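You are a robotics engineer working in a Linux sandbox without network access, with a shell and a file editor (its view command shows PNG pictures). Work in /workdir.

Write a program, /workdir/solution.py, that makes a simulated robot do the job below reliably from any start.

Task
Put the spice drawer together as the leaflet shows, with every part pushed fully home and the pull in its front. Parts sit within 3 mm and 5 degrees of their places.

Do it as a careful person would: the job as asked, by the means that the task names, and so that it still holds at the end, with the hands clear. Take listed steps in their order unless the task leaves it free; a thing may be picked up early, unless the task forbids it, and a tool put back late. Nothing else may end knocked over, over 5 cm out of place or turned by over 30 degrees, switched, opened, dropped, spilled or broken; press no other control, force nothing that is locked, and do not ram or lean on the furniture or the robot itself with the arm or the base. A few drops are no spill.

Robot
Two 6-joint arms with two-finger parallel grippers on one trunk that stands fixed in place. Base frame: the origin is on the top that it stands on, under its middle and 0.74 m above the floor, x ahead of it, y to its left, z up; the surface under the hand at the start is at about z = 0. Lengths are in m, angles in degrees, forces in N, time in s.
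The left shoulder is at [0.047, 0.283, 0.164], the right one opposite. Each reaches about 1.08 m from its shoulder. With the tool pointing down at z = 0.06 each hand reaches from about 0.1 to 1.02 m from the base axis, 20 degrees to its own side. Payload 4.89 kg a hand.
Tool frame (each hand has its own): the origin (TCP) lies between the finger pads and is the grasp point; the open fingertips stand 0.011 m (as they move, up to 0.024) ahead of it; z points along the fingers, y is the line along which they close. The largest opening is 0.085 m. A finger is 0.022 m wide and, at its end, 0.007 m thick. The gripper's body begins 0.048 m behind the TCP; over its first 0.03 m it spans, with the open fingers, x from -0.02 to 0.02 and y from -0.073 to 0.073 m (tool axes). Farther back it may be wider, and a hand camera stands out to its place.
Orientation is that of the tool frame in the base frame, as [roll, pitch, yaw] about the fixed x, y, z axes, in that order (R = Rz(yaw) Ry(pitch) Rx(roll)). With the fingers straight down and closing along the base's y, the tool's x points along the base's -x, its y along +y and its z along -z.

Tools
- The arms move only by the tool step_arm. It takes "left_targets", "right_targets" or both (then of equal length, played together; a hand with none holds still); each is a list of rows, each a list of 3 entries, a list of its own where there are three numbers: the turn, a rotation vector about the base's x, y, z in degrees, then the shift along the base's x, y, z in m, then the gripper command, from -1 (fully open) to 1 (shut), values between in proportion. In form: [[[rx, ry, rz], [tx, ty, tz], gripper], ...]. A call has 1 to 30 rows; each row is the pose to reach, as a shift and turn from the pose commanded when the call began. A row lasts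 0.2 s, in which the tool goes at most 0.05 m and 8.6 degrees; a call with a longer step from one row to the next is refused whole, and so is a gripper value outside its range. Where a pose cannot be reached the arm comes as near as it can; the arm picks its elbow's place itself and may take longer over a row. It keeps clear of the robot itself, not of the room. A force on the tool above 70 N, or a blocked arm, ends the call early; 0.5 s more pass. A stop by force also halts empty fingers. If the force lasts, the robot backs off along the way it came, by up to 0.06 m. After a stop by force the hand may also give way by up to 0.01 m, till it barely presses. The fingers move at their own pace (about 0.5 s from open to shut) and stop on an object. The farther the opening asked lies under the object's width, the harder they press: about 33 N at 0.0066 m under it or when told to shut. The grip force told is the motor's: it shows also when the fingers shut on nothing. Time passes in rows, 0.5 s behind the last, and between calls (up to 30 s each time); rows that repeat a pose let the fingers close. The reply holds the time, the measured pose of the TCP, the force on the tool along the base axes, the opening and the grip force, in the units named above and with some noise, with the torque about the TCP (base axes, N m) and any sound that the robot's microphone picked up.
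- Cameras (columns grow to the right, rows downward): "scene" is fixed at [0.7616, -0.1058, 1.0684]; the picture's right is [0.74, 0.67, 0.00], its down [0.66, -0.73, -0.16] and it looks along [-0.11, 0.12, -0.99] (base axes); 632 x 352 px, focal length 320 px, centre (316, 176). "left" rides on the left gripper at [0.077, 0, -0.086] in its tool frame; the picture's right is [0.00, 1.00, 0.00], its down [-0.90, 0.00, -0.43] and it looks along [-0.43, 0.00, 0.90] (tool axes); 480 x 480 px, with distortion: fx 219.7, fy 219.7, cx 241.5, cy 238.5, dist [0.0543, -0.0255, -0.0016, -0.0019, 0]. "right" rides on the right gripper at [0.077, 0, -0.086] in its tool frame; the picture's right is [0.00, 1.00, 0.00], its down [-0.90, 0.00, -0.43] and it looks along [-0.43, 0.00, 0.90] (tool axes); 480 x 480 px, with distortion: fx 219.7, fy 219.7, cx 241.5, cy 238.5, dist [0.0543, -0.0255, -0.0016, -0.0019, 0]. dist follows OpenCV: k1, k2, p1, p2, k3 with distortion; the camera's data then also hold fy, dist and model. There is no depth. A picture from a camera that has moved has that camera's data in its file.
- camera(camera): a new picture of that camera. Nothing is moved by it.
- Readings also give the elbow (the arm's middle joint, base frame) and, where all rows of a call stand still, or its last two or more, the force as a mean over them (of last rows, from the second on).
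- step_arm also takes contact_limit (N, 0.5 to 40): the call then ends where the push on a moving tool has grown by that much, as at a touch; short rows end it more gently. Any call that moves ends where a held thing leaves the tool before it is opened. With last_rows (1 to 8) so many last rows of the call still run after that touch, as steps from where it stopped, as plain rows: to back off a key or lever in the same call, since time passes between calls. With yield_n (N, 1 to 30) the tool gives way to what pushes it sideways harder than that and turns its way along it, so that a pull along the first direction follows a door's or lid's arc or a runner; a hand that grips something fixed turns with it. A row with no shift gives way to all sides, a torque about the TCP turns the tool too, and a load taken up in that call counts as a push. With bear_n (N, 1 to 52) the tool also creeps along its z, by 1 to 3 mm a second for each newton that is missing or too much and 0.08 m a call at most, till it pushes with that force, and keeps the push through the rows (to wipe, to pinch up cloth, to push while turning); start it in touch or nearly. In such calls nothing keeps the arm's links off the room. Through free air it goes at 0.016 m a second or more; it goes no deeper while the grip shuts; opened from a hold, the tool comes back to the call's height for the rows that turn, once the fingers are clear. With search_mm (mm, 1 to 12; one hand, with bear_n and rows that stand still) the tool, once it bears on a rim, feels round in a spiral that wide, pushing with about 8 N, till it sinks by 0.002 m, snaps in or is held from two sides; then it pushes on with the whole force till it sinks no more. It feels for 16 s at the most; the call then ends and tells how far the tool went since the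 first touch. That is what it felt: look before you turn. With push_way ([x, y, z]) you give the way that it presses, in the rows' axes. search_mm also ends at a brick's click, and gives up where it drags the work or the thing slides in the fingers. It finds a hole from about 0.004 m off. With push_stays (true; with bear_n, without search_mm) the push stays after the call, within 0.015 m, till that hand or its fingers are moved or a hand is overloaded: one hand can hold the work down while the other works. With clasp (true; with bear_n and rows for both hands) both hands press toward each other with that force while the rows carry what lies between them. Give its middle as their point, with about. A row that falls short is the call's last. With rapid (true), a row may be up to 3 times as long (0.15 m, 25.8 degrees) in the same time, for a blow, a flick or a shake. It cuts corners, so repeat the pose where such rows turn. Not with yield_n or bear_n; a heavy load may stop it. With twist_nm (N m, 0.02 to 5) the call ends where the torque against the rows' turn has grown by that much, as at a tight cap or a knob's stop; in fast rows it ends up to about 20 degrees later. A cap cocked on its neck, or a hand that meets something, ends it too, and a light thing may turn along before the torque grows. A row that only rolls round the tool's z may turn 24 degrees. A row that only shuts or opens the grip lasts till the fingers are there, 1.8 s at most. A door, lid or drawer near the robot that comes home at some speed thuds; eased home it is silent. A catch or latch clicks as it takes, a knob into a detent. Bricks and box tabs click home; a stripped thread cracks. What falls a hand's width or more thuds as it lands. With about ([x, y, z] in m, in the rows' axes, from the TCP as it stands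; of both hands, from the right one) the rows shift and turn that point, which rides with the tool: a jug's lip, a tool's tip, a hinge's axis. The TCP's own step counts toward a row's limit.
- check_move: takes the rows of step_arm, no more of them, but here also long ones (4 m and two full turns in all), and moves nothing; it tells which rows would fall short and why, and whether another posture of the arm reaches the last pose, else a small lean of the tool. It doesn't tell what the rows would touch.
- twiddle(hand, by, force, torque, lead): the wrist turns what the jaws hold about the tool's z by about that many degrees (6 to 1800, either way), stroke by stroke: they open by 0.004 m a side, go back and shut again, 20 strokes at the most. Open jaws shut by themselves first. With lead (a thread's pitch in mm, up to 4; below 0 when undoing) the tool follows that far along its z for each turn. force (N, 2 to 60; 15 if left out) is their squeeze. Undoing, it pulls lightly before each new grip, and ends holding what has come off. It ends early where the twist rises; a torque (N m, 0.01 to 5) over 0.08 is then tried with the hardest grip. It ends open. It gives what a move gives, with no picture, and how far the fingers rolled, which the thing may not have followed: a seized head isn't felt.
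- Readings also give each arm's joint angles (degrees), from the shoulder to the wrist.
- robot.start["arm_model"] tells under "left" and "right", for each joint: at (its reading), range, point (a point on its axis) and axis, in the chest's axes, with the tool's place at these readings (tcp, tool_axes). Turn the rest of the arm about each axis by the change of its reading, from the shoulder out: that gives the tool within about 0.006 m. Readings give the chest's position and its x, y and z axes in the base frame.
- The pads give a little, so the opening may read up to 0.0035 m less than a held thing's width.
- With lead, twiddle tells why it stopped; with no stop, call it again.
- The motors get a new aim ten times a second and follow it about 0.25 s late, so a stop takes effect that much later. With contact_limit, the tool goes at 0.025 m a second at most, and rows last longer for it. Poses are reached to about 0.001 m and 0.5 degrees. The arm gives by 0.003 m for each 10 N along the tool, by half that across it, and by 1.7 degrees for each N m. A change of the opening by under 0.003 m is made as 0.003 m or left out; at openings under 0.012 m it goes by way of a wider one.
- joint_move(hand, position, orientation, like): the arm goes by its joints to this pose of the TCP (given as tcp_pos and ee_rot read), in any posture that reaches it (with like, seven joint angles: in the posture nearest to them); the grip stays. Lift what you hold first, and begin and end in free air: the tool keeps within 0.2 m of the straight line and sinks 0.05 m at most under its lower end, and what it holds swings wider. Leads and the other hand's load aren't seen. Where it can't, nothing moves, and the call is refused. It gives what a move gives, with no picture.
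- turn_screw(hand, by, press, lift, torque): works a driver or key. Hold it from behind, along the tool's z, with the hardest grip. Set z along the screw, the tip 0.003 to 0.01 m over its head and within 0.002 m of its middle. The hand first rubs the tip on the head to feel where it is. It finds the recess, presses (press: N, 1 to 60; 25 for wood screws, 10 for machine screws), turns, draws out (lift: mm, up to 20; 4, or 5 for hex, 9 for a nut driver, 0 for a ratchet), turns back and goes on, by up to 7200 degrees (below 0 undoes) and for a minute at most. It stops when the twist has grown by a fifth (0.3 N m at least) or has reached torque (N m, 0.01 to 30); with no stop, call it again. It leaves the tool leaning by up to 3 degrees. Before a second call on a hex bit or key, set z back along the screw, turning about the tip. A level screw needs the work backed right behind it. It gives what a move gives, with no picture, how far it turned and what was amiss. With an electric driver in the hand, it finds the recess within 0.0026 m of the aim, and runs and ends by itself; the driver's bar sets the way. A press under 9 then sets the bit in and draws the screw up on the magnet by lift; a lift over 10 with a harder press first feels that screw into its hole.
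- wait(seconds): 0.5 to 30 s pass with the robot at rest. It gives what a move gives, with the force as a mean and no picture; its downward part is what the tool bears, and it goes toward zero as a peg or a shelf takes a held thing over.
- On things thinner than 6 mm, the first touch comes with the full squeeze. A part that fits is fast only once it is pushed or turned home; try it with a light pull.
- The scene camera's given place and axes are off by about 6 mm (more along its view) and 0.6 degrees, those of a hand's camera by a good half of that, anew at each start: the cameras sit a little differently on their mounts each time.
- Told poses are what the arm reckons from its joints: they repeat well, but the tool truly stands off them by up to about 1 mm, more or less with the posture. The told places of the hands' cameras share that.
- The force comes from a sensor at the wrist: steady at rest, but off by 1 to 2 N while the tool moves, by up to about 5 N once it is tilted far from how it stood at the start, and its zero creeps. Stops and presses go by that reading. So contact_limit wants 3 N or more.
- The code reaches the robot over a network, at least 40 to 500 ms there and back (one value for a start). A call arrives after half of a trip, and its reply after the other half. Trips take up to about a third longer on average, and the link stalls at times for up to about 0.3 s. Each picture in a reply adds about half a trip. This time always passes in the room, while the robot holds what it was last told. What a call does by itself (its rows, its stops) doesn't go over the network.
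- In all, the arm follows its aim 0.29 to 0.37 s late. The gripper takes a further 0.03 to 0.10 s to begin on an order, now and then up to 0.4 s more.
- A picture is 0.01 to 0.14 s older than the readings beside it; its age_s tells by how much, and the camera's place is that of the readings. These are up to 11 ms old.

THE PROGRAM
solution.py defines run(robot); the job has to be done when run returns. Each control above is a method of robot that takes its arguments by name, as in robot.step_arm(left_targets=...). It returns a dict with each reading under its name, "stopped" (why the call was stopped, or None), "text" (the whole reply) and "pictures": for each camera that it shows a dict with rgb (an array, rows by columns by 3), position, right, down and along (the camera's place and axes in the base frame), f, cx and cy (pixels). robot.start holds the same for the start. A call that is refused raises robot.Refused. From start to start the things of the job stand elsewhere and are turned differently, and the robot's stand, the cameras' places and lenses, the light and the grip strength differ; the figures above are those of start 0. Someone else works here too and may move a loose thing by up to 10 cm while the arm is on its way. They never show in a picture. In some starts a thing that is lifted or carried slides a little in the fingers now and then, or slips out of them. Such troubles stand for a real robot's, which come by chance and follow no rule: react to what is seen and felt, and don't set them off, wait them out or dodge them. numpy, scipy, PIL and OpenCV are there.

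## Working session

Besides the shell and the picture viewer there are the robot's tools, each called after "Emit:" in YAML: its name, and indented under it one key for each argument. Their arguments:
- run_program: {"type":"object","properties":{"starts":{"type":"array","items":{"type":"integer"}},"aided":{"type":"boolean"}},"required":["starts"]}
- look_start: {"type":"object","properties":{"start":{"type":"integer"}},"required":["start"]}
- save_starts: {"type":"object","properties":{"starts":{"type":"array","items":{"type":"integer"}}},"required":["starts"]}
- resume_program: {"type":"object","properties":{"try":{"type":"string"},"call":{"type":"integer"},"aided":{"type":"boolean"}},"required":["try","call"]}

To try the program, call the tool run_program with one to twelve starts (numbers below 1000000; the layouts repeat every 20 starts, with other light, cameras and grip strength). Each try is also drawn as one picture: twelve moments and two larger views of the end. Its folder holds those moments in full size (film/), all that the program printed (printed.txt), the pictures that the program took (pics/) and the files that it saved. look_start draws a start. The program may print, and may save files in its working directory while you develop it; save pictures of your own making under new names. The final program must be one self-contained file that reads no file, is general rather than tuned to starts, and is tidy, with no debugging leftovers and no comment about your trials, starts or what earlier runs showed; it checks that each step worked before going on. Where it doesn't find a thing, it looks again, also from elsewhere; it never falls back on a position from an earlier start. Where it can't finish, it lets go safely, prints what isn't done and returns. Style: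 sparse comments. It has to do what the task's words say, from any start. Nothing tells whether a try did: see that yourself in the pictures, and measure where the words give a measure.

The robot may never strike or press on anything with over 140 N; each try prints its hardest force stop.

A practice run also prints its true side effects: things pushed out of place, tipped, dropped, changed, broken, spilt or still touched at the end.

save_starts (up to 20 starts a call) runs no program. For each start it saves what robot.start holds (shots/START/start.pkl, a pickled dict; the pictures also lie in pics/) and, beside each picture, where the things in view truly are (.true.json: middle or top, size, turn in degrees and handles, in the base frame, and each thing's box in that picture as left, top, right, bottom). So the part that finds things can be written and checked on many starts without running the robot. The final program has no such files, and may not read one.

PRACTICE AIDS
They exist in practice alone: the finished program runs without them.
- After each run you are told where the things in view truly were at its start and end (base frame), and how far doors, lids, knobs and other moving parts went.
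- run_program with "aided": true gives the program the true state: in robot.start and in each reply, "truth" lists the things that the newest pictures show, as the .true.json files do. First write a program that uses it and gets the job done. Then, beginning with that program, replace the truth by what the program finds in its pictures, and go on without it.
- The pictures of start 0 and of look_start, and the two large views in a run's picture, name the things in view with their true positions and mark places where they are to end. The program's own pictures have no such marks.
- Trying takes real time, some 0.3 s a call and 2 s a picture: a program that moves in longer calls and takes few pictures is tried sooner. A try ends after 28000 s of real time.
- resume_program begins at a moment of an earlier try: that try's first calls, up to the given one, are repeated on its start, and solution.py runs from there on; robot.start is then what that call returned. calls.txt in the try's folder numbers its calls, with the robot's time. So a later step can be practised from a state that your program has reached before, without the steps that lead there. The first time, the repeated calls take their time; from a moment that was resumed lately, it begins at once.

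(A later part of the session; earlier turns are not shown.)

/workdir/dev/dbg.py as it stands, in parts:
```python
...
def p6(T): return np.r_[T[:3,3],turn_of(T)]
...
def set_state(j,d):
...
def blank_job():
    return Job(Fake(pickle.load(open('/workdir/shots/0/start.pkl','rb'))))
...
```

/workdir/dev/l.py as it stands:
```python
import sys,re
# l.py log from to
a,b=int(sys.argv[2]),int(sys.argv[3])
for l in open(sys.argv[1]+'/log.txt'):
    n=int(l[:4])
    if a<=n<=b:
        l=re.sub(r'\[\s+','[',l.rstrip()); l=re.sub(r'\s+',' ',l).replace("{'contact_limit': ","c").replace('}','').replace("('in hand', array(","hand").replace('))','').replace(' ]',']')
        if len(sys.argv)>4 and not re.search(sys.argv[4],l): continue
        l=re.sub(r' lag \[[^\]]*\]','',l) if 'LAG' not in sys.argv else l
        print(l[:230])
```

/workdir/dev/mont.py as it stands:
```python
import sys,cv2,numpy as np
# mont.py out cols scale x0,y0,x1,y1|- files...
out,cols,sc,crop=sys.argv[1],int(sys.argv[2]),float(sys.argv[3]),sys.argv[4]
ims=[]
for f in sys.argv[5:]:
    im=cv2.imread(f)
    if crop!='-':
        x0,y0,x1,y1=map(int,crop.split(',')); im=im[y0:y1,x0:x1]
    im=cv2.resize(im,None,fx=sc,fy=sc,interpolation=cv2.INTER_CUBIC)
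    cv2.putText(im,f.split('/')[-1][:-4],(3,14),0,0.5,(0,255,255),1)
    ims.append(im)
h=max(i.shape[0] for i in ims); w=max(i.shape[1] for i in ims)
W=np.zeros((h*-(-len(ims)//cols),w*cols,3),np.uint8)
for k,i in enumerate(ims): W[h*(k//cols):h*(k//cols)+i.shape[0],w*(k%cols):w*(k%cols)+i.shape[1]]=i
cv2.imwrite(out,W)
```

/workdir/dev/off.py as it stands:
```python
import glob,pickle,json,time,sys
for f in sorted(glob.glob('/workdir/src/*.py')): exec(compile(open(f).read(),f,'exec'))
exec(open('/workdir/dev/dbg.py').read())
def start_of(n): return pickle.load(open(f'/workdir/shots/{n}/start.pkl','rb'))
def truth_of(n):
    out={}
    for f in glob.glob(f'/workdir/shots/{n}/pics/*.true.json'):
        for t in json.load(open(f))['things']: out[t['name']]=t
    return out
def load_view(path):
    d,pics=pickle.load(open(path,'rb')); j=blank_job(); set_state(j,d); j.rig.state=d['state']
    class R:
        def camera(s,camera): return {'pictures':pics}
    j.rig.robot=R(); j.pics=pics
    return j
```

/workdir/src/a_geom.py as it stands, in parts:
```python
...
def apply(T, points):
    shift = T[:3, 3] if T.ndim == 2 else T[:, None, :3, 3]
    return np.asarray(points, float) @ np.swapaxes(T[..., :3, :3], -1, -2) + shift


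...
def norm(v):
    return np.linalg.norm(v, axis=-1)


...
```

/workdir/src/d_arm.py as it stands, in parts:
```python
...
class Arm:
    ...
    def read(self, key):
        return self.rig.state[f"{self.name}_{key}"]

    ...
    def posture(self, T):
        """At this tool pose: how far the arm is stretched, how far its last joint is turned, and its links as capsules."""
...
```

```bash
cd /workdir; python3 dev/l.py runs/032_start46 150 214 | grep -v -E 'first slat \[|second slat \[|side \[' | cut -c1-190
```

```text
 150 341 look 29 front 0.94/351 | right side 0.80/269 | left side 0.87/569 | first slat 0.00/23 | second slat 0.54/101
 150 341 front [73.98 -0.63 9.17 0.05 0.02 0.76]
 150 341 SAVED s150
 150 341 INSTALL third slat
 151 344 r 2 at [380.5 -54.5 150.2] F [-0.6 1.8 1.2] M [-0.24 -0.04 -0.05] w 0.0
 153 350 r 20 at [520.2 -219.8 479.8] F [-0.7 0.4 0.2] M [-0.03 -0.1 0.01] w 0.0
 154 351 l 3 at [524.9 94.1 150.] F [-0.2 0.7 -0.1] M [-0.11 -0.03 0.01] w 0.0
 156 357 l 14 at [694.8 -161.9 90.9] F [-0.1 0.1 0.4] M [-0.01 -0.02 0.] w 72.0
 157 357 look 30 third slat 0.90/137
 157 357 third slat [72.97 -300.48 17.81 -0.09 0.09 1.96]
 158 358 l 1 at [693.6 -164.1 81.9] F [0. 0. 0.] M [0. -0.01 0.01] w 72.0
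 159 361 l 10 c6 at [693.3 -164.1 36.8] F [-0.4 0.1 0.1] M [0. -0.09 0.01] w 72.0
 160 363 l 1 at [693.3 -164.1 37.] F [0.1 0.4 0.6] M [-0.03 -0.01 0.01] w 48.1
 161 363 TRUE cedar bottom slat [693. -163. 37.] yaw 137.0 tilt 0
 161 364 l 2 at [693. -164. 52.7] F [-0.5 0. -0.8] M [0.02 -0.08 -0.01] w 48.1 part [124.58 -299.51 19.39 -0.14 0.07 1.2]
 162 364 TRUE cedar bottom slat [334. -102. 21.] yaw 136.0 tilt 0
 162 369 l 16 at [334.2 -103.4 37.3] F [0.1 0. 0.] M [0.01 -0.01 0.02] w 48.1 part [-81.23 0.48 3.63 -0.24 -0.03 0.1]
 163 372 r 15 at [477. -99.6 108.9] F [1.2 2.2 2.7] M [-0.38 -0.07 0.27] w 0.0
 165 372 look 31 front 0.87/59 | right side 0.86/361 | left side 0.88/148 | first slat 0.71/10 | second slat 0.38/107 | third slat 0.88/249
 165 372 front [74.1 0.29 8.97 0.02 -0.03 0.35]
 165 372 third slat hand[0.18, 0.36, -0.1 , 0.05, 0.17, -0.26]
 166 378 r 17 at [506. 74.5 40.8] F [-1.2 -0.8 -0.6] M [0.09 -0.17 0.05] w 0.0
 167 380 r 6 at [502. 71.1 40.9] F [0.1 -0.4 -0.8] M [0.02 0.02 0.01] w 0.0 right hand out of reach, approached as far as the arm can: row 3 (row 3: the arm would meet the other arm; short b
 169 380 look 32 front 0.49/164 | right side 0.82/411 | left side 0.94/149 | first slat 0.00/0 | second slat 0.99/77 | third slat 0.92/174
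 169 380 front [73.62 -0.02 9.04 0.01 -0.01 0.5]
 169 380 third slat hand[0.28, 0.37, -0.12, 0.1 , 0.08, -0.25]
 170 383 l 4 at [336.3 -99.1 33.] F [-0.6 -0.2 0.3] M [0.02 -0.1 -0.01] w 48.1 part [-76.36 0.57 0.3 0.24 0.79 -3.31]
 171 385 l 23 c9 at [336.3 -99.1 33.] F [-0.9 -0.3 0.1] M [0.04 -0.15 0.] w 48.1 part [-76.36 0.57 0.3 0.24 0.79 -3.31] left hand out of reach, approached as far as the arm can: row 2 (row 2
 173 385 look 33 front 0.55/164 | right side 0.83/406 | left side 0.96/143 | first slat 0.00/0 | second slat 0.99/77 | third slat 0.87/176
 173 385 front [73.68 -0.15 9.09 0.02 -0.01 0.49]
 173 385 third slat hand[0.29, 0.39, -0.12, 0.17, 0.08, -0.25]
 174 388 l 3 at [334.6 -100.8 32.8] F [0.2 0.3 0.2] M [-0.03 0. -0.01] w 48.1 part [-78.64 0.54 -0.12 -0.37 0.58 -3.33]
 176 388 look 34 front 0.53/164 | right side 0.82/406 | left side 0.92/147 | first slat 0.00/0 | second slat 0.98/78 | third slat 0.93/177
 176 388 front [73.62 -0.04 9.04 0.03 -0.02 0.48]
 176 388 third slat hand[0.29, 0.38, -0.11, 0.14, 0.06, -0.25]
 177 391 l 3 at [335.1 -98.7 32.8] F [0. 0.2 -0.3] M [-0.03 -0.03 0.01] w 48.1 part [-76.62 1.58 0.05 0. 0.16 -3.32]
 178 391 TRUE cedar bottom slat [339. -92. 17.] yaw 132.0 tilt 0
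 178 394 l 22 c9 at [340. -92.5 33.2] F [-0.2 -0.1 -0.5] M [0.01 -0.08 0.] w 48.1 part [-68.76 2.41 0.45 0. 0.16 -3.32] left hand out of reach, approached as far as the arm can: row 7 (row 7
 180 394 look 35 front 0.51/164 | right side 0.77/428 | left side 0.93/154 | first slat 0.00/0 | second slat 0.99/74 | third slat 0.84/161
 180 394 front [73.9 -0.16 9.08 0. -0. 0.27]
 180 394 third slat hand[0.29, 0.39, -0.07, 0.15, 0.05, -0.26]
 181 397 l 4 at [334.2 -98.9 33.3] F [0.2 0.5 -0.4] M [-0.06 0.01 -0.02] w 48.1 part [-78.03 1.38 0.54 0. 0.13 -3.09]
 183 397 look 36 front 0.54/164 | right side 0.80/414 | left side 0.90/144 | first slat 0.00/0 | second slat 0.99/77 | third slat 0.90/179
 183 397 front [74.06 -0.13 9.07 0.01 -0.01 0.24]
 183 397 third slat hand[0.28, 0.4 , -0.1 , 0.21, 0.07, -0.25]
 184 400 l 3 at [336.7 -98.4 34.1] F [-0.3 0.5 -0.5] M [-0.08 -0.06 0.] w 48.1 part [-75.73 -0.26 1.18 0.01 0.22 -3.56]
 185 402 l 23 c9 at [338. -96.5 33.8] F [-0.9 -0.3 -0.5] M [0.04 -0.15 0.] w 48.1 part [-73.47 0.15 0.88 0.01 0.22 -3.56] left hand out of reach, approached as far as the arm can: row 3 (row
 187 402 look 37 front 0.50/164 | right side 0.77/408 | left side 0.96/154 | first slat 0.00/0 | second slat 0.99/78 | third slat 0.87/174
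 187 402 front [74.06 -0.1 9.03 0.01 -0.02 0.25]
 187 402 third slat hand[0.3 , 0.4 , -0.1 , 0.17, 0.05, -0.26]
 188 405 l 3 at [333.8 -99.9 33.9] F [-0.2 0.4 -0.1] M [-0.06 -0.03 -0.01] w 48.1 part [-79.03 0.81 1.3 -0.01 0.19 -3.6]
 190 405 look 38 front 0.54/164 | right side 0.79/410 | left side 0.93/145 | first slat 0.00/0 | second slat 0.99/78 | third slat 0.86/178
 190 405 front [73.98 -0.1 9.04 0.02 -0.03 0.24]
 190 405 third slat hand[0.29, 0.42, -0.11, 0.24, 0.06, -0.24]
 191 408 l 3 at [335.2 -98.3 31.8] F [-0.5 0.1 0.1] M [-0.01 -0.09 0.] w 48.1 part [-76.67 0.93 -1.01 -0.01 0.26 -3.6]
 192 410 l 23 c9 at [339. -94.3 31.7] F [-0.3 -0.6 -0.1] M [0.05 -0.04 0.] w 48.1 part [-71.15 1.03 -1.11 -0.01 0.26 -3.6] left hand out of reach, approached as far as the arm can: row 5 (ro
 194 410 look 39 front 0.53/160 | right side 0.79/413 | left side 0.94/152 | first slat 0.00/0 | second slat 0.99/74 | third slat 0.86/172
 194 410 front [75.05 -0.29 9.07 0. -0. -0.59]
 194 410 third slat hand[0.29, 0.37, -0.05, 0.11, 0.02, -0.26]
 195 413 l 3 at [335.3 -97.8 32.4] F [-0.3 0.3 -0.4] M [-0.02 -0.07 0.] w 48.1 part [-77.26 -1.67 -0.51 0.24 -0.3 -2.73]
 197 413 look 40 front 0.50/160 | right side 0.83/413 | left side 0.95/148 | first slat 0.00/0 | second slat 0.98/77 | third slat 0.89/177
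 197 413 front [75.13 -0.06 9.07 0.01 0.01 -0.65]
 197 413 third slat hand[0.29, 0.34, -0.09, 0.03, 0.05, -0.23]
 198 416 l 3 at [335.5 -97.9 32.4] F [-0.1 0.3 -0.5] M [-0.03 -0.03 -0.01] w 48.1 part [-77.19 -1.87 -0.34 0.68 -0.09 -2.69]
 199 417 l 22 c9 at [335.4 -97.9 32.4] F [-0.3 0.4 -0.4] M [-0.06 -0.06 -0.01] w 48.1 part [-77.26 -1.8 -0.34 0.68 -0.09 -2.69] left hand out of reach, approached as far as the arm can: row 
 201 417 look 41 front 0.50/160 | right side 0.83/413 | left side 0.94/146 | first slat 0.00/0 | second slat 0.99/77 | third slat 0.87/178
 201 417 front [75.03 -0.13 9.06 0.01 -0. -0.64]
 201 417 third slat hand[0.28, 0.36, -0.08, 0.07, 0.05, -0.25]
 202 421 l 3 at [335.4 -97.9 32.4] F [-0.1 0. -0.6] M [0. -0.02 0.] w 48.1 part [-77.3 -1.71 -0.38 0.67 -0.04 -2.68]
 204 421 look 42 front 0.49/160 | right side 0.82/413 | left side 0.94/146 | first slat 0.00/0 | second slat 0.99/77 | third slat 0.87/178
 204 421 front [75.03 -0.12 9.06 0.02 -0. -0.64]
 204 421 third slat hand[0.29, 0.37, -0.1 , 0.13, 0.06, -0.24]
 205 424 l 3 at [336.4 -96.8 33.2] F [0. -0.1 -0.1] M [0.02 -0.02 -0.01] w 48.1 part [-75.91 -2.18 0.42 -0.9 0.27 -3.89]
 206 424 TRUE cedar bottom slat [347. -87. 18.] yaw 134.0 tilt 1
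 206 427 l 21 c9 at [347.4 -87.6 33.9] F [-3.5 -3. 3.2] M [0.14 0.04 -0.1] w 48.1 part [-61.58 -3.31 1.12 -0.91 0.14 -0.29] left hand out of reach, approached as far as the arm can: row 10 (
 208 427 look 43 front 0.22/155 | right side 0.78/436 | left side 0.72/173 | first slat 0.00/0 | second slat 0.81/86 | third slat 0.83/167
 208 427 front [79.38 -0.29 9.03 0.04 0.01 0.95]
 208 427 third slat hand[0.27, 0.4 , -0.09, 0.21, 0.08, -0.27]
 208 427 TROUBLE the drawer is not as it was
 209 430 l 3 c20 at [341.3 -93.9 32.9] F [-0.1 0.4 0.1] M [-0.06 -0.03 -0.01] w 48.1 part [-74.67 1.96 -0.05 -1.34 0.08 -1.73]
 210 431 l 7 at [341.4 -93.5 38.5] F [-0.2 0.2 -0.4] M [-0.03 -0.05 -0.01] w 48.1 part [-74.32 2.2 5.55 -1.24 0.08 -1.73] left hand out of reach, approached as far as the arm can: row 1 (row
 211 436 r 22 at [522.4 -218.1 479.8] F [0. 1.2 -0.2] M [-0.16 0. 0.03] w 0.0
 212 436 TRUE cedar bottom slat [692. -163. 71.] yaw 137.0 tilt 0
 212 440 l 15 at [693.1 -164.3 87.5] F [-0.5 0.3 0.4] M [-0.03 -0.1 0.01] w 48.1 part [117.85 -300.24 54.86 -0.15 0.46 0.97]
 213 440 TRUE cedar bottom slat [692. -163. 21.] yaw 137.0 tilt 0
 213 444 l 14 c4 at [692.8 -164.4 37.1] F [-0.1 0.2 1.2] M [0. -0.06 0.01] w 48.1 part [117.61 -300.09 4.46 -0.05 0.46 0.97] stopped in row 14 (left hand): the force on the tool changed by a
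 214 446 l 1 at [692.8 -164.4 37.1] F [0.1 -0.2 0.3] M [0.05 0. 0.] w 51.7
```

```bash
cd /workdir; python3 dev/l.py runs/032_start52 263 298 | grep -v -E 'slat \[|pull \[' | cut -c1-150; ls runs/032_start52/pics | tail -12
```

```text
 264 532 l 19 at [539.8 180. 183.7] F [-0.4 0.2 -0.3] M [-0.05 -0.02 0.01] w 0.0
 266 532 look 45 front 0.81/429 | right side 0.94/511 | left side 0.92/505 | first slat 0.00/0 | second slat 0.89/10 | third slat 0.80/17 | back 0.97/
 266 532 front [66.16 0.37 8.96 -0.1 0.01 0.02]
 266 532 right side [0.23 -0.17 -0.01 -0.23 0. -1.61]
 266 532 left side [0.45 0.07 -0.07 -0.09 -0.05 0.57]
 266 532 back [1.47 0.12 -0.01 -0.06 0.01 -0.25]
 266 532 long divider [0.37 -0.42 0.07 -0.03 0.22 -0.23]
 266 532 short divider [0.71 -0.16 0. 0. 0.01 0.15]
 267 537 l 10 at [427.6 103. 110.7] F [-0.4 0. 1.3] M [0.01 -0.06 0.] w 30.0
 269 537 look 46 front 0.83/225 | right side 0.89/521 | left side 0.93/453 | first slat 0.00/0 | second slat 0.63/10 | third slat 0.58/22 | back 0.95/
 269 537 front [66.19 0.12 9.1 0.03 -0.02 -0.12]
 269 537 right side [0.29 -0.11 -0. 0.08 -0.02 -1.61]
 269 537 left side [0.57 0.12 -0.04 -0.09 -0.06 0.62]
 269 537 back [1.54 0.52 0.04 -0.04 0.01 -0.12]
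 269 537 long divider [0.51 -0.4 0.01 -0.01 -0.03 -0.05]
 269 537 short divider [0.75 -0.34 -0.01 0.01 -0.04 0.44]
 270 541 l 8 c6 at [428.2 103.3 70.9] F [0. -0.1 0.8] M [0. 0. 0.] w 30.0
 271 542 l 1 at [428.2 103.3 71.2] F [-0.6 -0.3 1.4] M [0.05 -0.11 -0.06] w 9.9
 272 543 l 1 at [428.2 103.3 71.1] F [-0.6 -0.1 0.9] M [0. -0.1 -0.01] w 25.8
 273 545 l 3 at [428.3 103.3 131.] F [-0.5 -0.2 1.2] M [0.03 -0.07 -0.01] w 25.8
 274 549 r 15 at [579.5 -31.2 139.] F [2. -0.2 -0.3] M [0.07 0.25 0.14] w 0.0
 276 549 look 47 front 0.88/366 | right side 0.88/445 | left side 0.93/429 | first slat 0.00/0 | second slat 0.44/13 | third slat 0.20/20 | back 0.78/
 276 549 front [66.21 0.51 9.06 -0.02 0.01 0.18]
 276 549 right side [0.06 -0.26 0.02 -0.06 0.01 -0.43]
 276 549 left side [0.08 0.01 -0.07 -0.13 -0.09 1.17]
 276 549 back [1.14 0.21 0. 0.01 -0. -0.6]
 276 549 long divider [-1.55 -0.05 0.02 0.01 -0.09 1.23]
 276 549 short divider [0.41 -0.92 0.07 0.05 -0.06 0.25]
 277 554 l 12 at [519.9 219.9 479.9] F [-0.3 0.3 0.9] M [-0.05 -0.04 0.] w 25.8
 278 556 r 9 at [428.1 -12. 110.7] F [-0.3 0.4 0.4] M [-0.05 -0.05 0.] w 30.0
 280 556 look 48 front 0.90/228 | right side 0.93/445 | left side 0.90/321 | first slat 0.00/0 | second slat 0.00/0 | third slat 0.61/17 | back 0.81/2
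 280 556 front [66.17 0.17 9.07 0. -0.04 0.18]
 280 556 right side [0.15 -0.5 0.02 -0.02 0.02 -0.4]
 280 556 left side [-0.02 -0.13 -0.01 -0.05 -0.02 1.16]
 280 556 back [1.19 0.14 0.02 0.15 -0.01 -0.52]
 280 556 long divider [-1.88 -0.1 -0. -0.02 0.04 1.17]
 280 556 short divider [0.62 -1.65 -0.04 -0.02 -0.02 0.11]
 281 561 r 8 c6 at [428.1 -12. 71.1] F [0. 0.4 -0.5] M [-0.04 0. 0.] w 30.0
 282 562 r 1 at [428.1 -12. 71.1] F [0.2 0.8 -0.6] M [-0.07 0.02 0.03] w 9.9
 283 563 r 1 at [428.1 -12. 71.1] F [0.1 0.4 -0.5] M [-0.05 0. 0.] w 25.8
 284 564 r 3 at [427.6 -12.1 131.8] F [-0.1 -0.1 -0.7] M [0.02 -0.02 -0.02] w 25.8
 285 568 l 13 at [503.8 148.5 183.9] F [0.2 0.9 0.4] M [-0.09 0.03 -0.03] w 0.0
 287 568 look 49 front 0.94/320 | right side 0.98/505 | left side 0.86/477 | first slat 0.98/28 | second slat 0.98/28 | third slat 0.59/18 | back 0.92
 287 568 front [66.34 0.48 9.1 -0.07 -0.01 -0.12]
 287 568 right side [-0.18 -0.02 0. -0.03 -0. -1.48]
 287 568 left side [0.47 0.18 -0.04 -0.11 -0.07 0.2]
 287 568 back [0.94 0.42 0.04 -0.09 0. -0.06]
 287 568 long divider [0.12 0.4 0.03 -0.05 0.32 -0.18]
 287 568 short divider [0.62 -1.47 -0.01 0.02 -0.05 0.23]
 288 573 r 13 at [519.7 -220. 480.1] F [0. 0.3 -0.4] M [-0.03 -0.01 -0.02] w 25.8
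 289 576 l 9 at [428. 103.5 111.] F [-0.8 0.1 0.5] M [-0.01 -0.12 0.01] w 30.0
 291 576 look 50 front 0.88/200 | right side 0.88/547 | left side 0.88/468 | first slat 0.00/0 | second slat 0.63/10 | third slat 0.55/23 | back 0.78/
 291 576 front [66.36 0.17 9.05 0.01 -0.04 -0.16]
 291 576 right side [0.02 -0.38 0.01 -0.06 -0.01 -1.66]
 291 576 left side [0.4 0.51 -0.03 -0.06 -0.04 0.3]
 291 576 back [0.95 0.81 0.01 0.06 0.02 0.07]
 291 576 long divider [0.46 0.23 0.02 0. -0.03 -0.11]
 291 576 short divider [0.79 -0.67 -0.01 -0.09 -0.03 0.51]
 292 580 l 8 c6 at [428. 103.2 71.1] F [-0.4 0.1 0.9] M [-0.02 -0.05 0.01] w 30.0
 293 582 l 1 at [427.9 103.3 71.1] F [-0.9 0.2 1.4] M [-0.01 -0.07 -0.01] w 9.9
 294 583 l 1 at [427.9 103.3 71.] F [-0.8 0. 0.9] M [-0.01 -0.11 0.01] w 25.8
 295 584 l 3 at [427.9 103.2 130.8] F [-0.7 -0.2 0.3] M [0.03 -0.09 -0.01] w 25.8
 296 588 r 15 at [580.1 -30. 139.1] F [1.7 0.1 0.] M [0.01 0.22 0.13] w 0.0
 298 588 look 51 front 0.91/352 | right side 0.87/446 | left side 0.91/424 | first slat 0.00/0 | second slat 0.08/12 | third slat 0.59/40 | back 0.81/
 298 588 front [66.52 0.55 9.07 -0.03 0. 0.11]
 298 588 right side [-0.09 -0.1 0.04 0.01 0.01 -0.52]
 298 588 left side [-0.02 0.07 -0.03 -0.12 -0.02 1.4]
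 298 588 back [0.86 1.02 -0. 0.01 0.01 -0.35]
 298 588 long divider [0.75 0.38 -0.02 -0. 0.04 -1.24]
 298 588 short divider [0.24 -0.98 0.06 0.08 -0.06 0.24]
 298 588 TROUBLE the drawer is not as it was
 298 588 SAVED s298
328_right.json
328_right.png
332_left.json
332_left.png
333_right.json
333_right.png
339_left.json
339_left.png
340_right.json
340_right.png
341_scene.json
341_scene.png
```

```bash
cd /workdir; cd runs/032_start52; ls pics | tail -50 | grep png | tr '\n' ' '; python3 ../../dev/mont.py /tmp/m.png 2 0.9 - v046_left.jpg v048_right.jpg
```

```text
262_right.png 271_left.png 272_right.png 277_right.png 285_left.png 286_right.png 289_left.png 290_right.png 293_left.png 294_right.png 305_left.png 306_right.png 308_left.png 309_right.png 316_left.png 317_right.png 320_left.png 321_right.png 327_left.png 328_right.png 332_left.png 333_right.png 339_left.png 340_right.png 341_scene.png 
```

View /tmp/m.png

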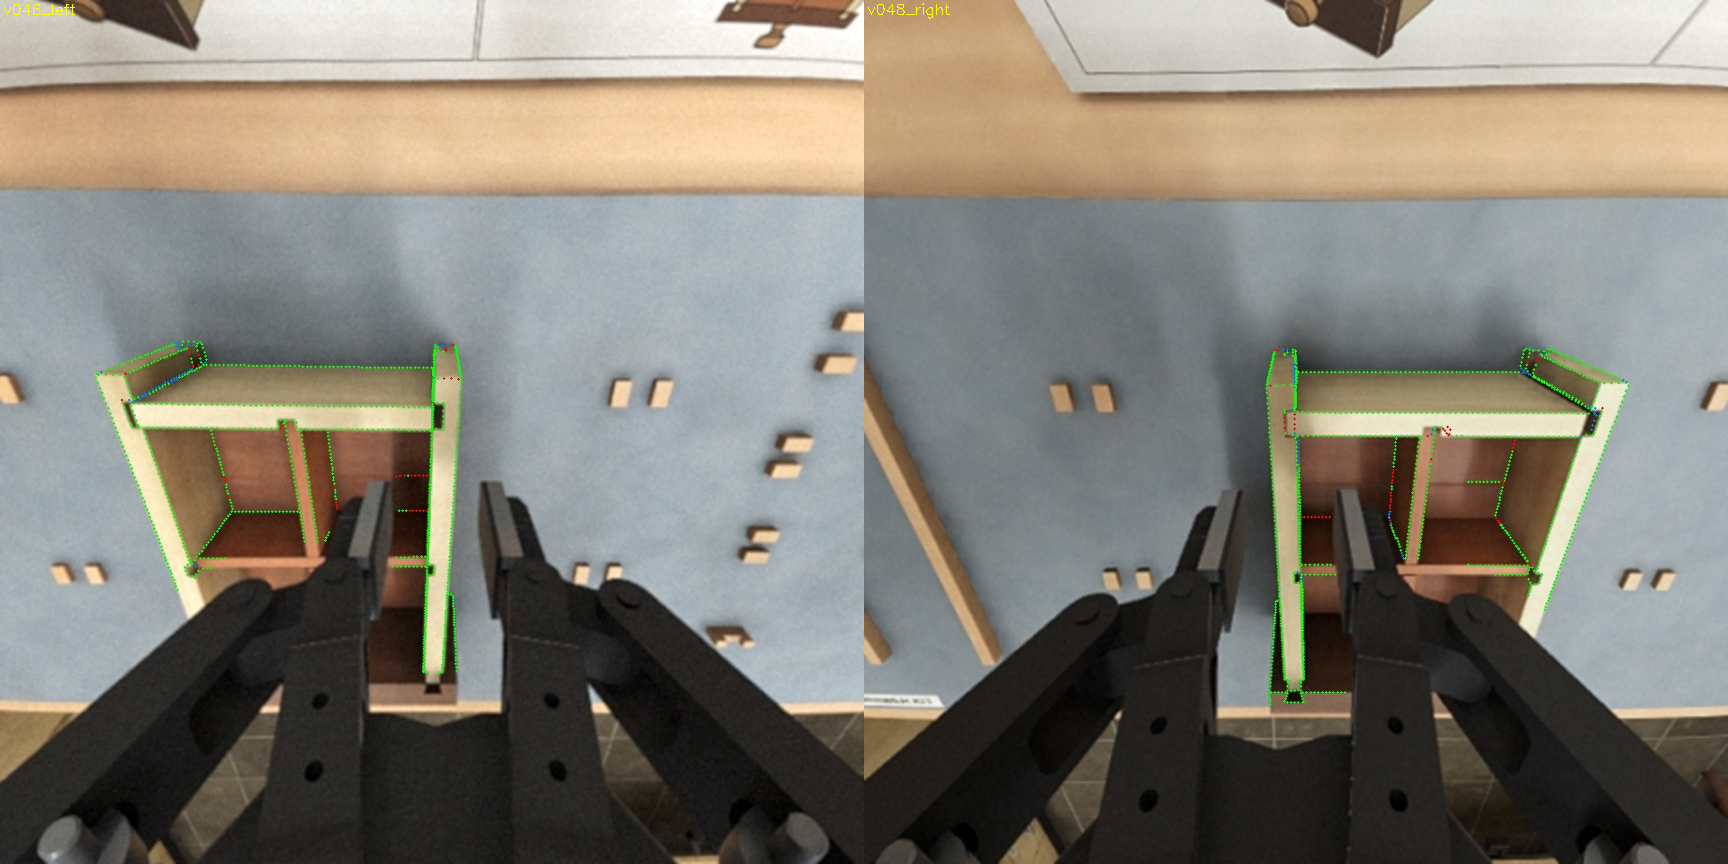

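```bash
cd /workdir; python3 dev/l.py runs/032_start50 255 268 | grep -v -E 'slat \[|side \[|divider \[' | cut -c1-170; ls runs/032_start50/v04*.pkl; cat > /tmp/t.py <<'E'
exec(open('/workdir/dev/off.py').read())
import sys
for v in sys.argv[1:]:
    j=load_view(v); print(v,p6(j.leaflet.T))
    for a in j.arms:
        s,t,links=a.posture(a.pose)
        print(a.name,p6(a.pose),'elbow',a.read('elbow'),links[1][1],[round(j.easel.query(np.linspace(p,q,40))[0].min()-r) for p,q,r in links]); print([ (p.round(),q.round()) for p,q,r in links[2:5]])
E
python3 /tmp/t.py runs/032_start52/v043.pkl runs/032_start52/v017.pkl;  python3 - <<'E'
import json
for t in json.load(open('/workdir/shots/10/pics/000_scene.true.json'))['things']:
    if 'leaf' in t['name']: print(t)
E
```

```text
 255 491 l 10 c6 at [658.9 297. 40.7] F [1. -0.4 -0.1] M [0.08 0.13 0.07] w 50.0
 256 492 l 1 at [658.8 296.9 41.] F [0.7 -0.6 0.1] M [0.09 0.08 0.05] w 26.0
 257 492 TRUE turned beech pull [649. 301. 38.] yaw 95.0 tilt 90
 257 494 l 2 at [658.6 297. 57.] F [0.7 -0.6 -0.4] M [0.11 0.09 0.03] w 26.0 part [22.36 255.78 -2.69 14.94 -0.78 1.59]
 258 494 TRUE turned beech pull [673. 47. 40.] yaw 94.0 tilt 92
 258 497 l 12 at [682. 47.1 59.6] F [0.2 0. -0.4] M [-0.02 0.04 0.01] w 26.0 part [36.07 0.48 -0.65 0.2 0.19 -0.01]
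 259 501 r 17 at [747.6 -27.3 94.2] F [-0.4 -0.6 -0.2] M [0.05 -0.13 -0.09] w 0.0
 261 501 look 47 front 0.89/343 | right side 0.87/52 | left side 0.91/62 | first slat 0.74/48 | second slat 0.00/0 | third slat 0.00/0 | back 0.00/0 | long divider 0.78/3
 261 501 front [69.07 -0.55 9.02 -0.06 -0.01 1.95]
 261 501 back [-0.19 0.05 0. 0. 0. -0.02]
 261 501 pull hand[-1.21, -0.47, 1.05, -0.05, 1.88, -0.14]
 262 507 r 19 at [427.9 37.6 41.] F [0.8 0.5 -0.6] M [-0.07 0.03 0.] w 0.0 the right forearm leant on something, up to 10 N
 263 508 r 6 at [437.9 37.1 39.9] F [0.5 0.6 -1.2] M [-0.09 -0.01 -0.01] w 0.0 the right forearm leant on something, up to 4 N
 265 508 look 48 front 0.84/226 | right side 0.86/144 | left side 0.76/308 | first slat 0.78/47 | second slat 0.00/0 | third slat 0.18/16 | back 0.61/57 | long divider 0.
 265 508 front [69.78 -0.34 9.07 -0.04 -0.05 1.99]
 265 508 back [0.43 0.11 0.01 0.02 0.04 0.03]
 265 508 pull hand[-1.23, -0.47, 1.1 , -0.06, 1.95, -0.21]
 266 508 TRUE turned beech pull [651. 45. 42.] yaw 93.0 tilt 90
 266 512 l 7 at [659.2 45.8 61.3] F [0.7 0. 0.] M [0.03 0.1 0.] w 26.0 part [15.45 -0.09 0.45 0.24 0.26 0.09]
 267 512 TRUE turned beech pull [631. 45. 41.] yaw 92.0 tilt 90
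 267 515 l 10 c15 at [638.8 45.3 61.] F [1.2 -0.5 -1.9] M [0.07 0.03 0.01] w 26.0 part [-4.75 0.08 0.04 -0.05 -0.34 0.03] stopped in row 10 (left hand): the force on the 
runs/032_start50/v040.pkl
runs/032_start50/v041.pkl
runs/032_start50/v042.pkl
runs/032_start50/v043.pkl
runs/032_start50/v044.pkl
runs/032_start50/v045.pkl
runs/032_start50/v046.pkl
runs/032_start50/v047.pkl
runs/032_start50/v048.pkl
runs/032_start50/v049.pkl
runs/032_start52/v043.pkl [178.78 108.64   0.     0.     0.     5.2 ]
left [390.1   47.    41.2  116.9  116.05  20.46] elbow [0.1489, 0.339, 0.572] [ 66.22 237.39 571.88] [78, 68, 115, 37, 37, 81, 101]
[(array([149., 339., 572.]), array([313., 206., 242.])), (array([321., 217., 242.]), array([233., 108., 242.])), (array([233., 108., 242.]), array([308.,  47., 269.]))]
right [ 636.7    44.9    57.2    -0.94 -179.9     0.16] elbow [0.305, -0.2788, 0.4822] [ 242.27 -164.17  481.84] [204, 93, 273, 333, 333, 332, 296]
[(array([ 305., -279.,  482.]), array([ 610., -114.,  299.])), (array([ 616., -125.,  299.]), array([549.,  -2., 299.])), (array([549.,  -2., 299.]), array([637.,  45., 299.]))]
runs/032_start52/v017.pkl [178.78 108.64   0.     0.     0.     5.2 ]
left [ 586.1    44.5    57.9  -126.66 -127.1     1.33] elbow [0.256, 0.328, 0.53] [204.33 207.44 529.65] [66, 3, 256, 296, 296, 286, 319]
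[(array([256., 328., 530.]), array([549., 202., 301.])), (array([554., 214., 301.]), array([499.,  85., 301.])), (array([499.,  85., 301.]), array([590.,  45., 300.]))]
right [ 351.2    45.5    37.3  -127.29  127.07   -0.22] elbow [0.169, -0.306, 0.5589] [  77.71 -211.34  558.83] [243, 180, 153, 84, 84, 67, 95]
[(array([ 169., -306.,  559.]), array([ 366., -115.,  279.])), (array([ 375., -125.,  279.]), array([278., -24., 279.])), (array([278., -24., 279.]), array([350.,  45., 279.]))]
{'name': 'spice drawer leaflet', 'centre': [0.229, 0.118, 0.133], 'size': [0.42, 0.193, 0.265], 'yaw': 98.0, 'tilt': 0, 'foot_top_z': [0.0, 0.265], 'box': [343, 0, 560, 155]}
```

```bash
cd /workdir; python3 /tmp/t.py runs/032_start50/v048.pkl; grep -n 'forearm' runs/032_start50/log.txt | cut -c150-400; ls runs/032_start50/film; python3 dev/mont.py /tmp/m.png 2 1.4 - runs/032_start50/film/1[01]*.png; cat runs/032_start50/printed.txt
```

```text
runs/032_start50/v048.pkl [225.11 116.07   0.     0.     0.     7.2 ]
left [681.9   47.    59.8   -2.98 170.18   0.4 ] elbow [0.295, 0.3191, 0.5039] [246.53 197.4  503.64] [96, 18, 235, 288, 288, 315, 269]
[(array([295., 319., 504.]), array([596., 200., 283.])), (array([601., 212., 283.]), array([549.,  82., 283.])), (array([549.,  82., 283.]), array([641.,  45., 298.]))]
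right [ 437.9    37.1    39.9  -118.33  114.27  -20.05] elbow [0.1912, -0.2898, 0.5469] [ 101.86 -193.84  547.19] [281, 201, 98, 25, 25, 77, 92]
[(array([ 191., -290.,  547.]), array([ 371., -125.,  241.])), (array([ 379., -134.,  241.]), array([285., -31., 241.])), (array([285., -31., 241.]), array([356.,  34., 267.]))]
ing, up to 10 N
ng, up to 4 N
00_0s.png
01_24s.png
02_48s.png
03_92s.png
04_124s.png
05_155s.png
06_189s.png
07_245s.png
08_305s.png
09_380s.png
10_446s.png
11_536s.png
done {1: np.float64(1.0924318199882421), -1: np.float64(-0.020393558283686275)} [np.True_, np.True_, np.True_, np.True_, np.True_, np.True_, np.True_, np.True_, np.True_]
```

View /tmp/m.png

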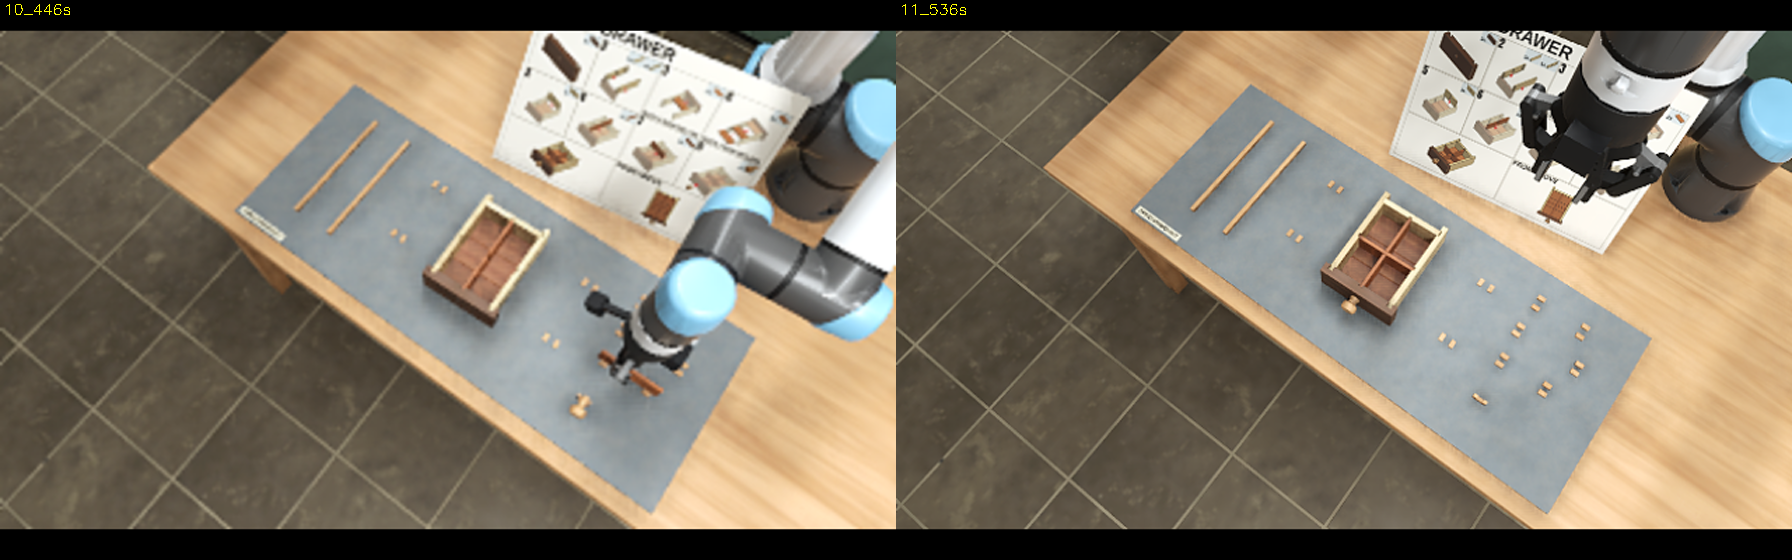

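```bash
cd /workdir; cat > /tmp/t.py <<'E'
exec(open('/workdir/dev/off.py').read())
import sys,collections
def gap(j):
    L=[]
    for a in j.arms:
        links=a.posture(a.pose)[2]
        T=a.pose; k,w,r=links[4]; links[4]=(k+0.22*(k-w),w,r)
        links.append((*apply(T,[(0,0,-70),(0,0,0)]),20))
        L.append(links)
    best=(1e9,)
    for i,(a,b,r) in enumerate(L[0]):
        for m,(c,d,s) in enumerate(L[1]):
            g=norm(np.linspace(a,b,30)[:,None]-np.linspace(c,d,30)).min()-r-s
            best=min(best,(round(g),i,m))
    return best
j=blank_job()
for r in sys.argv[1:]:
    out=[]
    for v in sorted(glob.glob('/workdir/runs/%s/v*.pkl'%r)):
        d,_=pickle.load(open(v,'rb')); set_state(j,d); j.rig.state=d['state']
        g=gap(j)
        if g[0]<45: out.append('%s:%d(%d%d)'%(v[-6:-4],*g))
    print(r,' '.join(out))
E
python3 /tmp/t.py 032_start46 032_start52 032_start50 032_start59 032_start48; grep -c 'out of reach' runs/03[012]_*/log.txt | grep -v ':0'; grep -h 'out of reach' runs/032_start46/log.txt | sed 's/.*out of reach//' | cut -c1-120 | head -3
```

```text
032_start46 32:19(34) 33:18(34) 34:21(34) 35:19(34) 36:22(34) 37:19(34) 38:21(34) 39:20(34) 40:21(34) 41:19(34) 42:19(34) 43:19(34) 46:19(34) 47:19(34) 48:23(34) 49:21(34) 50:21(34) 51:19(34) 52:19(34) 53:19(34) 54:21(34) 55:19(34) 56:20(34) 57:22(34) 58:24(34) 63:30(34) 64:25(34) 65:23(34)
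032_start52 18:10(45) 19:18(45) 23:6(45) 24:39(45) 25:25(45) 29:5(45) 30:35(45)
032_start50 20:28(45) 21:38(45) 27:26(45) 29:29(45) 34:31(45)
032_start59 
032_start48 41:35(57)
runs/032_start46/log.txt:16
, approached as far as the arm can: row 3 (row 3: the arm would meet the other arm; short by 0.003 m and 0.0 degrees)
, approached as far as the arm can: row 2 (row 2: the arm would meet the other arm; short by 0.004 m and 0.0 degrees)
, approached as far as the arm can: row 7 (row 7: the arm would meet the other arm; short by 0.004 m and 3.0 degrees)
```

```bash
cd /workdir; python3 dev/l.py runs/032_start46 305 322 | grep -v -E 'side \[' | cut -c1-250; python3 dev/mont.py /tmp/m.png 2 0.8 - runs/032_start46/v066_left.jpg runs/032_start46/v066_right.jpg
```

```text
 305 596 r 15 at [475.9 -94. 109.9] F [1.1 2.6 2.6] M [-0.46 -0.03 0.27] w 0.0
 307 596 look 62 front 0.81/57 | right side 0.78/354 | left side 0.83/153 | first slat 0.00/1 | second slat 0.53/67 | third slat 0.92/250
 307 596 front [84. -0.49 8.96 0.06 -0.05 -2.74]
 307 596 first slat [3.01 0.03 0. -0.01 0. -0.18]
 307 596 second slat [-1.62 -1.73 -0.04 0.02 -0.02 1.19]
 307 596 third slat hand[-0.57, 0.41, 0.02, 0.18, 0.01, -0.16]
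 308 602 r 17 at [514.7 79.9 41.2] F [-0.9 -0.4 -1.7] M [0. -0.05 0.05] w 0.0
 309 604 r 6 at [507.2 74.7 41.] F [-0.8 -0.1 -0.6] M [-0.02 -0.08 0.04] w 0.0
 311 604 look 63 front 0.53/157 | right side 0.80/406 | left side 0.94/147 | first slat 0.00/0 | second slat 0.99/75 | third slat 0.94/174
 311 604 front [83.18 -1.18 9.01 0.02 0.02 -2.65]
 311 604 first slat [3.01 0.03 0. 0. 0. -0.18]
 311 604 second slat [-2.13 -1.7 0.04 -0.02 0.01 0.81]
 311 604 third slat hand[-0.41, 0.43, -0.03, 0.29, -0.06, -0.15]
 312 608 l 4 at [336.2 -86.2 32.9] F [-0.4 0.1 0.4] M [0.01 -0.09 0.01] w 48.1 part [-76.95 -1.78 0.06 -0.09 0.46 -3.35]
 313 608 TRUE cedar bottom slat [463. 31. 17.] yaw -47.0 tilt 0
 313 608 TRUE cedar bottom slat [370. -55. 17.] yaw 132.0 tilt 0
 313 613 l 23 c9 at [369.9 -55.1 33.2] F [-0.6 -0.1 0.3] M [0.03 -0.12 -0.01] w 48.1 part [-31.1 -1.69 0.39 -0.1 0.56 -0.35]
 315 613 look 64 front 0.60/156 | right side 0.76/379 | left side 0.83/192 | first slat 0.00/0 | second slat 0.74/71 | third slat 0.78/140
 315 613 front [83.87 -1.26 9.06 -0.01 -0. -3.14]
 315 613 first slat [2.79 0.03 -0.01 -0.01 -0. -0.]
 315 613 second slat [-2.12 -1.71 0.03 -0.01 0.02 0.73]
 315 613 third slat hand[-0.36, 0.44, 0. , 0.33, -0.12, -0.16]
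 316 616 l 1 at [369.9 -55.2 33.2] F [-1. -0.5 0.3] M [0.09 -0.17 -0.01] w 58.3
 317 617 l 4 at [369.7 -55.4 39.7] F [0. -0.3 0.1] M [0.04 -0.03 -0.01] w 58.3 left hand out of reach, approached as far as the arm can: row 1 (row 1: the arm would meet the other arm; short by 0.009 m and 0.0 degrees)
 318 619 l 1 at [370.2 -55.4 44.1] F [-1.9 1.5 11.2] M [0.11 -0.02 -0.03] w 0.0
 319 621 l 13 c10 at [367.1 -58.5 44.3] F [-0.2 0.1 1.4] M [0.03 -0.06 -0.02] w 0.0 stopped in row 3 (left hand): the held thing left the tool; the commanded pose is now the measured one
 320 622 l 7 at [362.6 -62.9 45.] F [-0.3 0.1 0.1] M [0.01 -0.08 -0.01] w 0.0 left hand out of reach, approached as far as the arm can: row 2 (row 2: the arm would meet the other arm; short by 0.014 m and 1.0 degrees)
 322 622 look 65 front 0.46/156 | right side 0.79/407 | left side 0.86/171 | first slat 0.76/10 | second slat 0.98/23 | third slat 0.73/69
 322 622 front [83.62 -1.24 9.01 0.03 0.03 -3.3]
 322 622 first slat [2.28 -0. -0.02 0.02 -0.01 -0.36]
 322 622 second slat [-2.24 -1.71 -0.01 -0.01 0. 0.82]
 322 622 third slat [11.13 0. -0.01 0.26 -0.01 0.3]
 322 622 SAVED s322
 322 622 INSTALL back[ WARN:0@0.024] global loadsave.cpp:275 findDecoder imread_('runs/032_start46/v066_right.jpg'): can't open/read file: check file path/integrity
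Traceback (most recent call last):
  File "/workdir/dev/mont.py", line 9, in <module>
    im=cv2.resize(im,None,fx=sc,fy=sc,interpolation=cv2.INTER_CUBIC)
cv2.error: OpenCV(4.12.0) /io/opencv/modules/imgproc/src/resize.cpp:4208: error: (-215:Assertion failed) !ssize.empty() in function 'resize'
```

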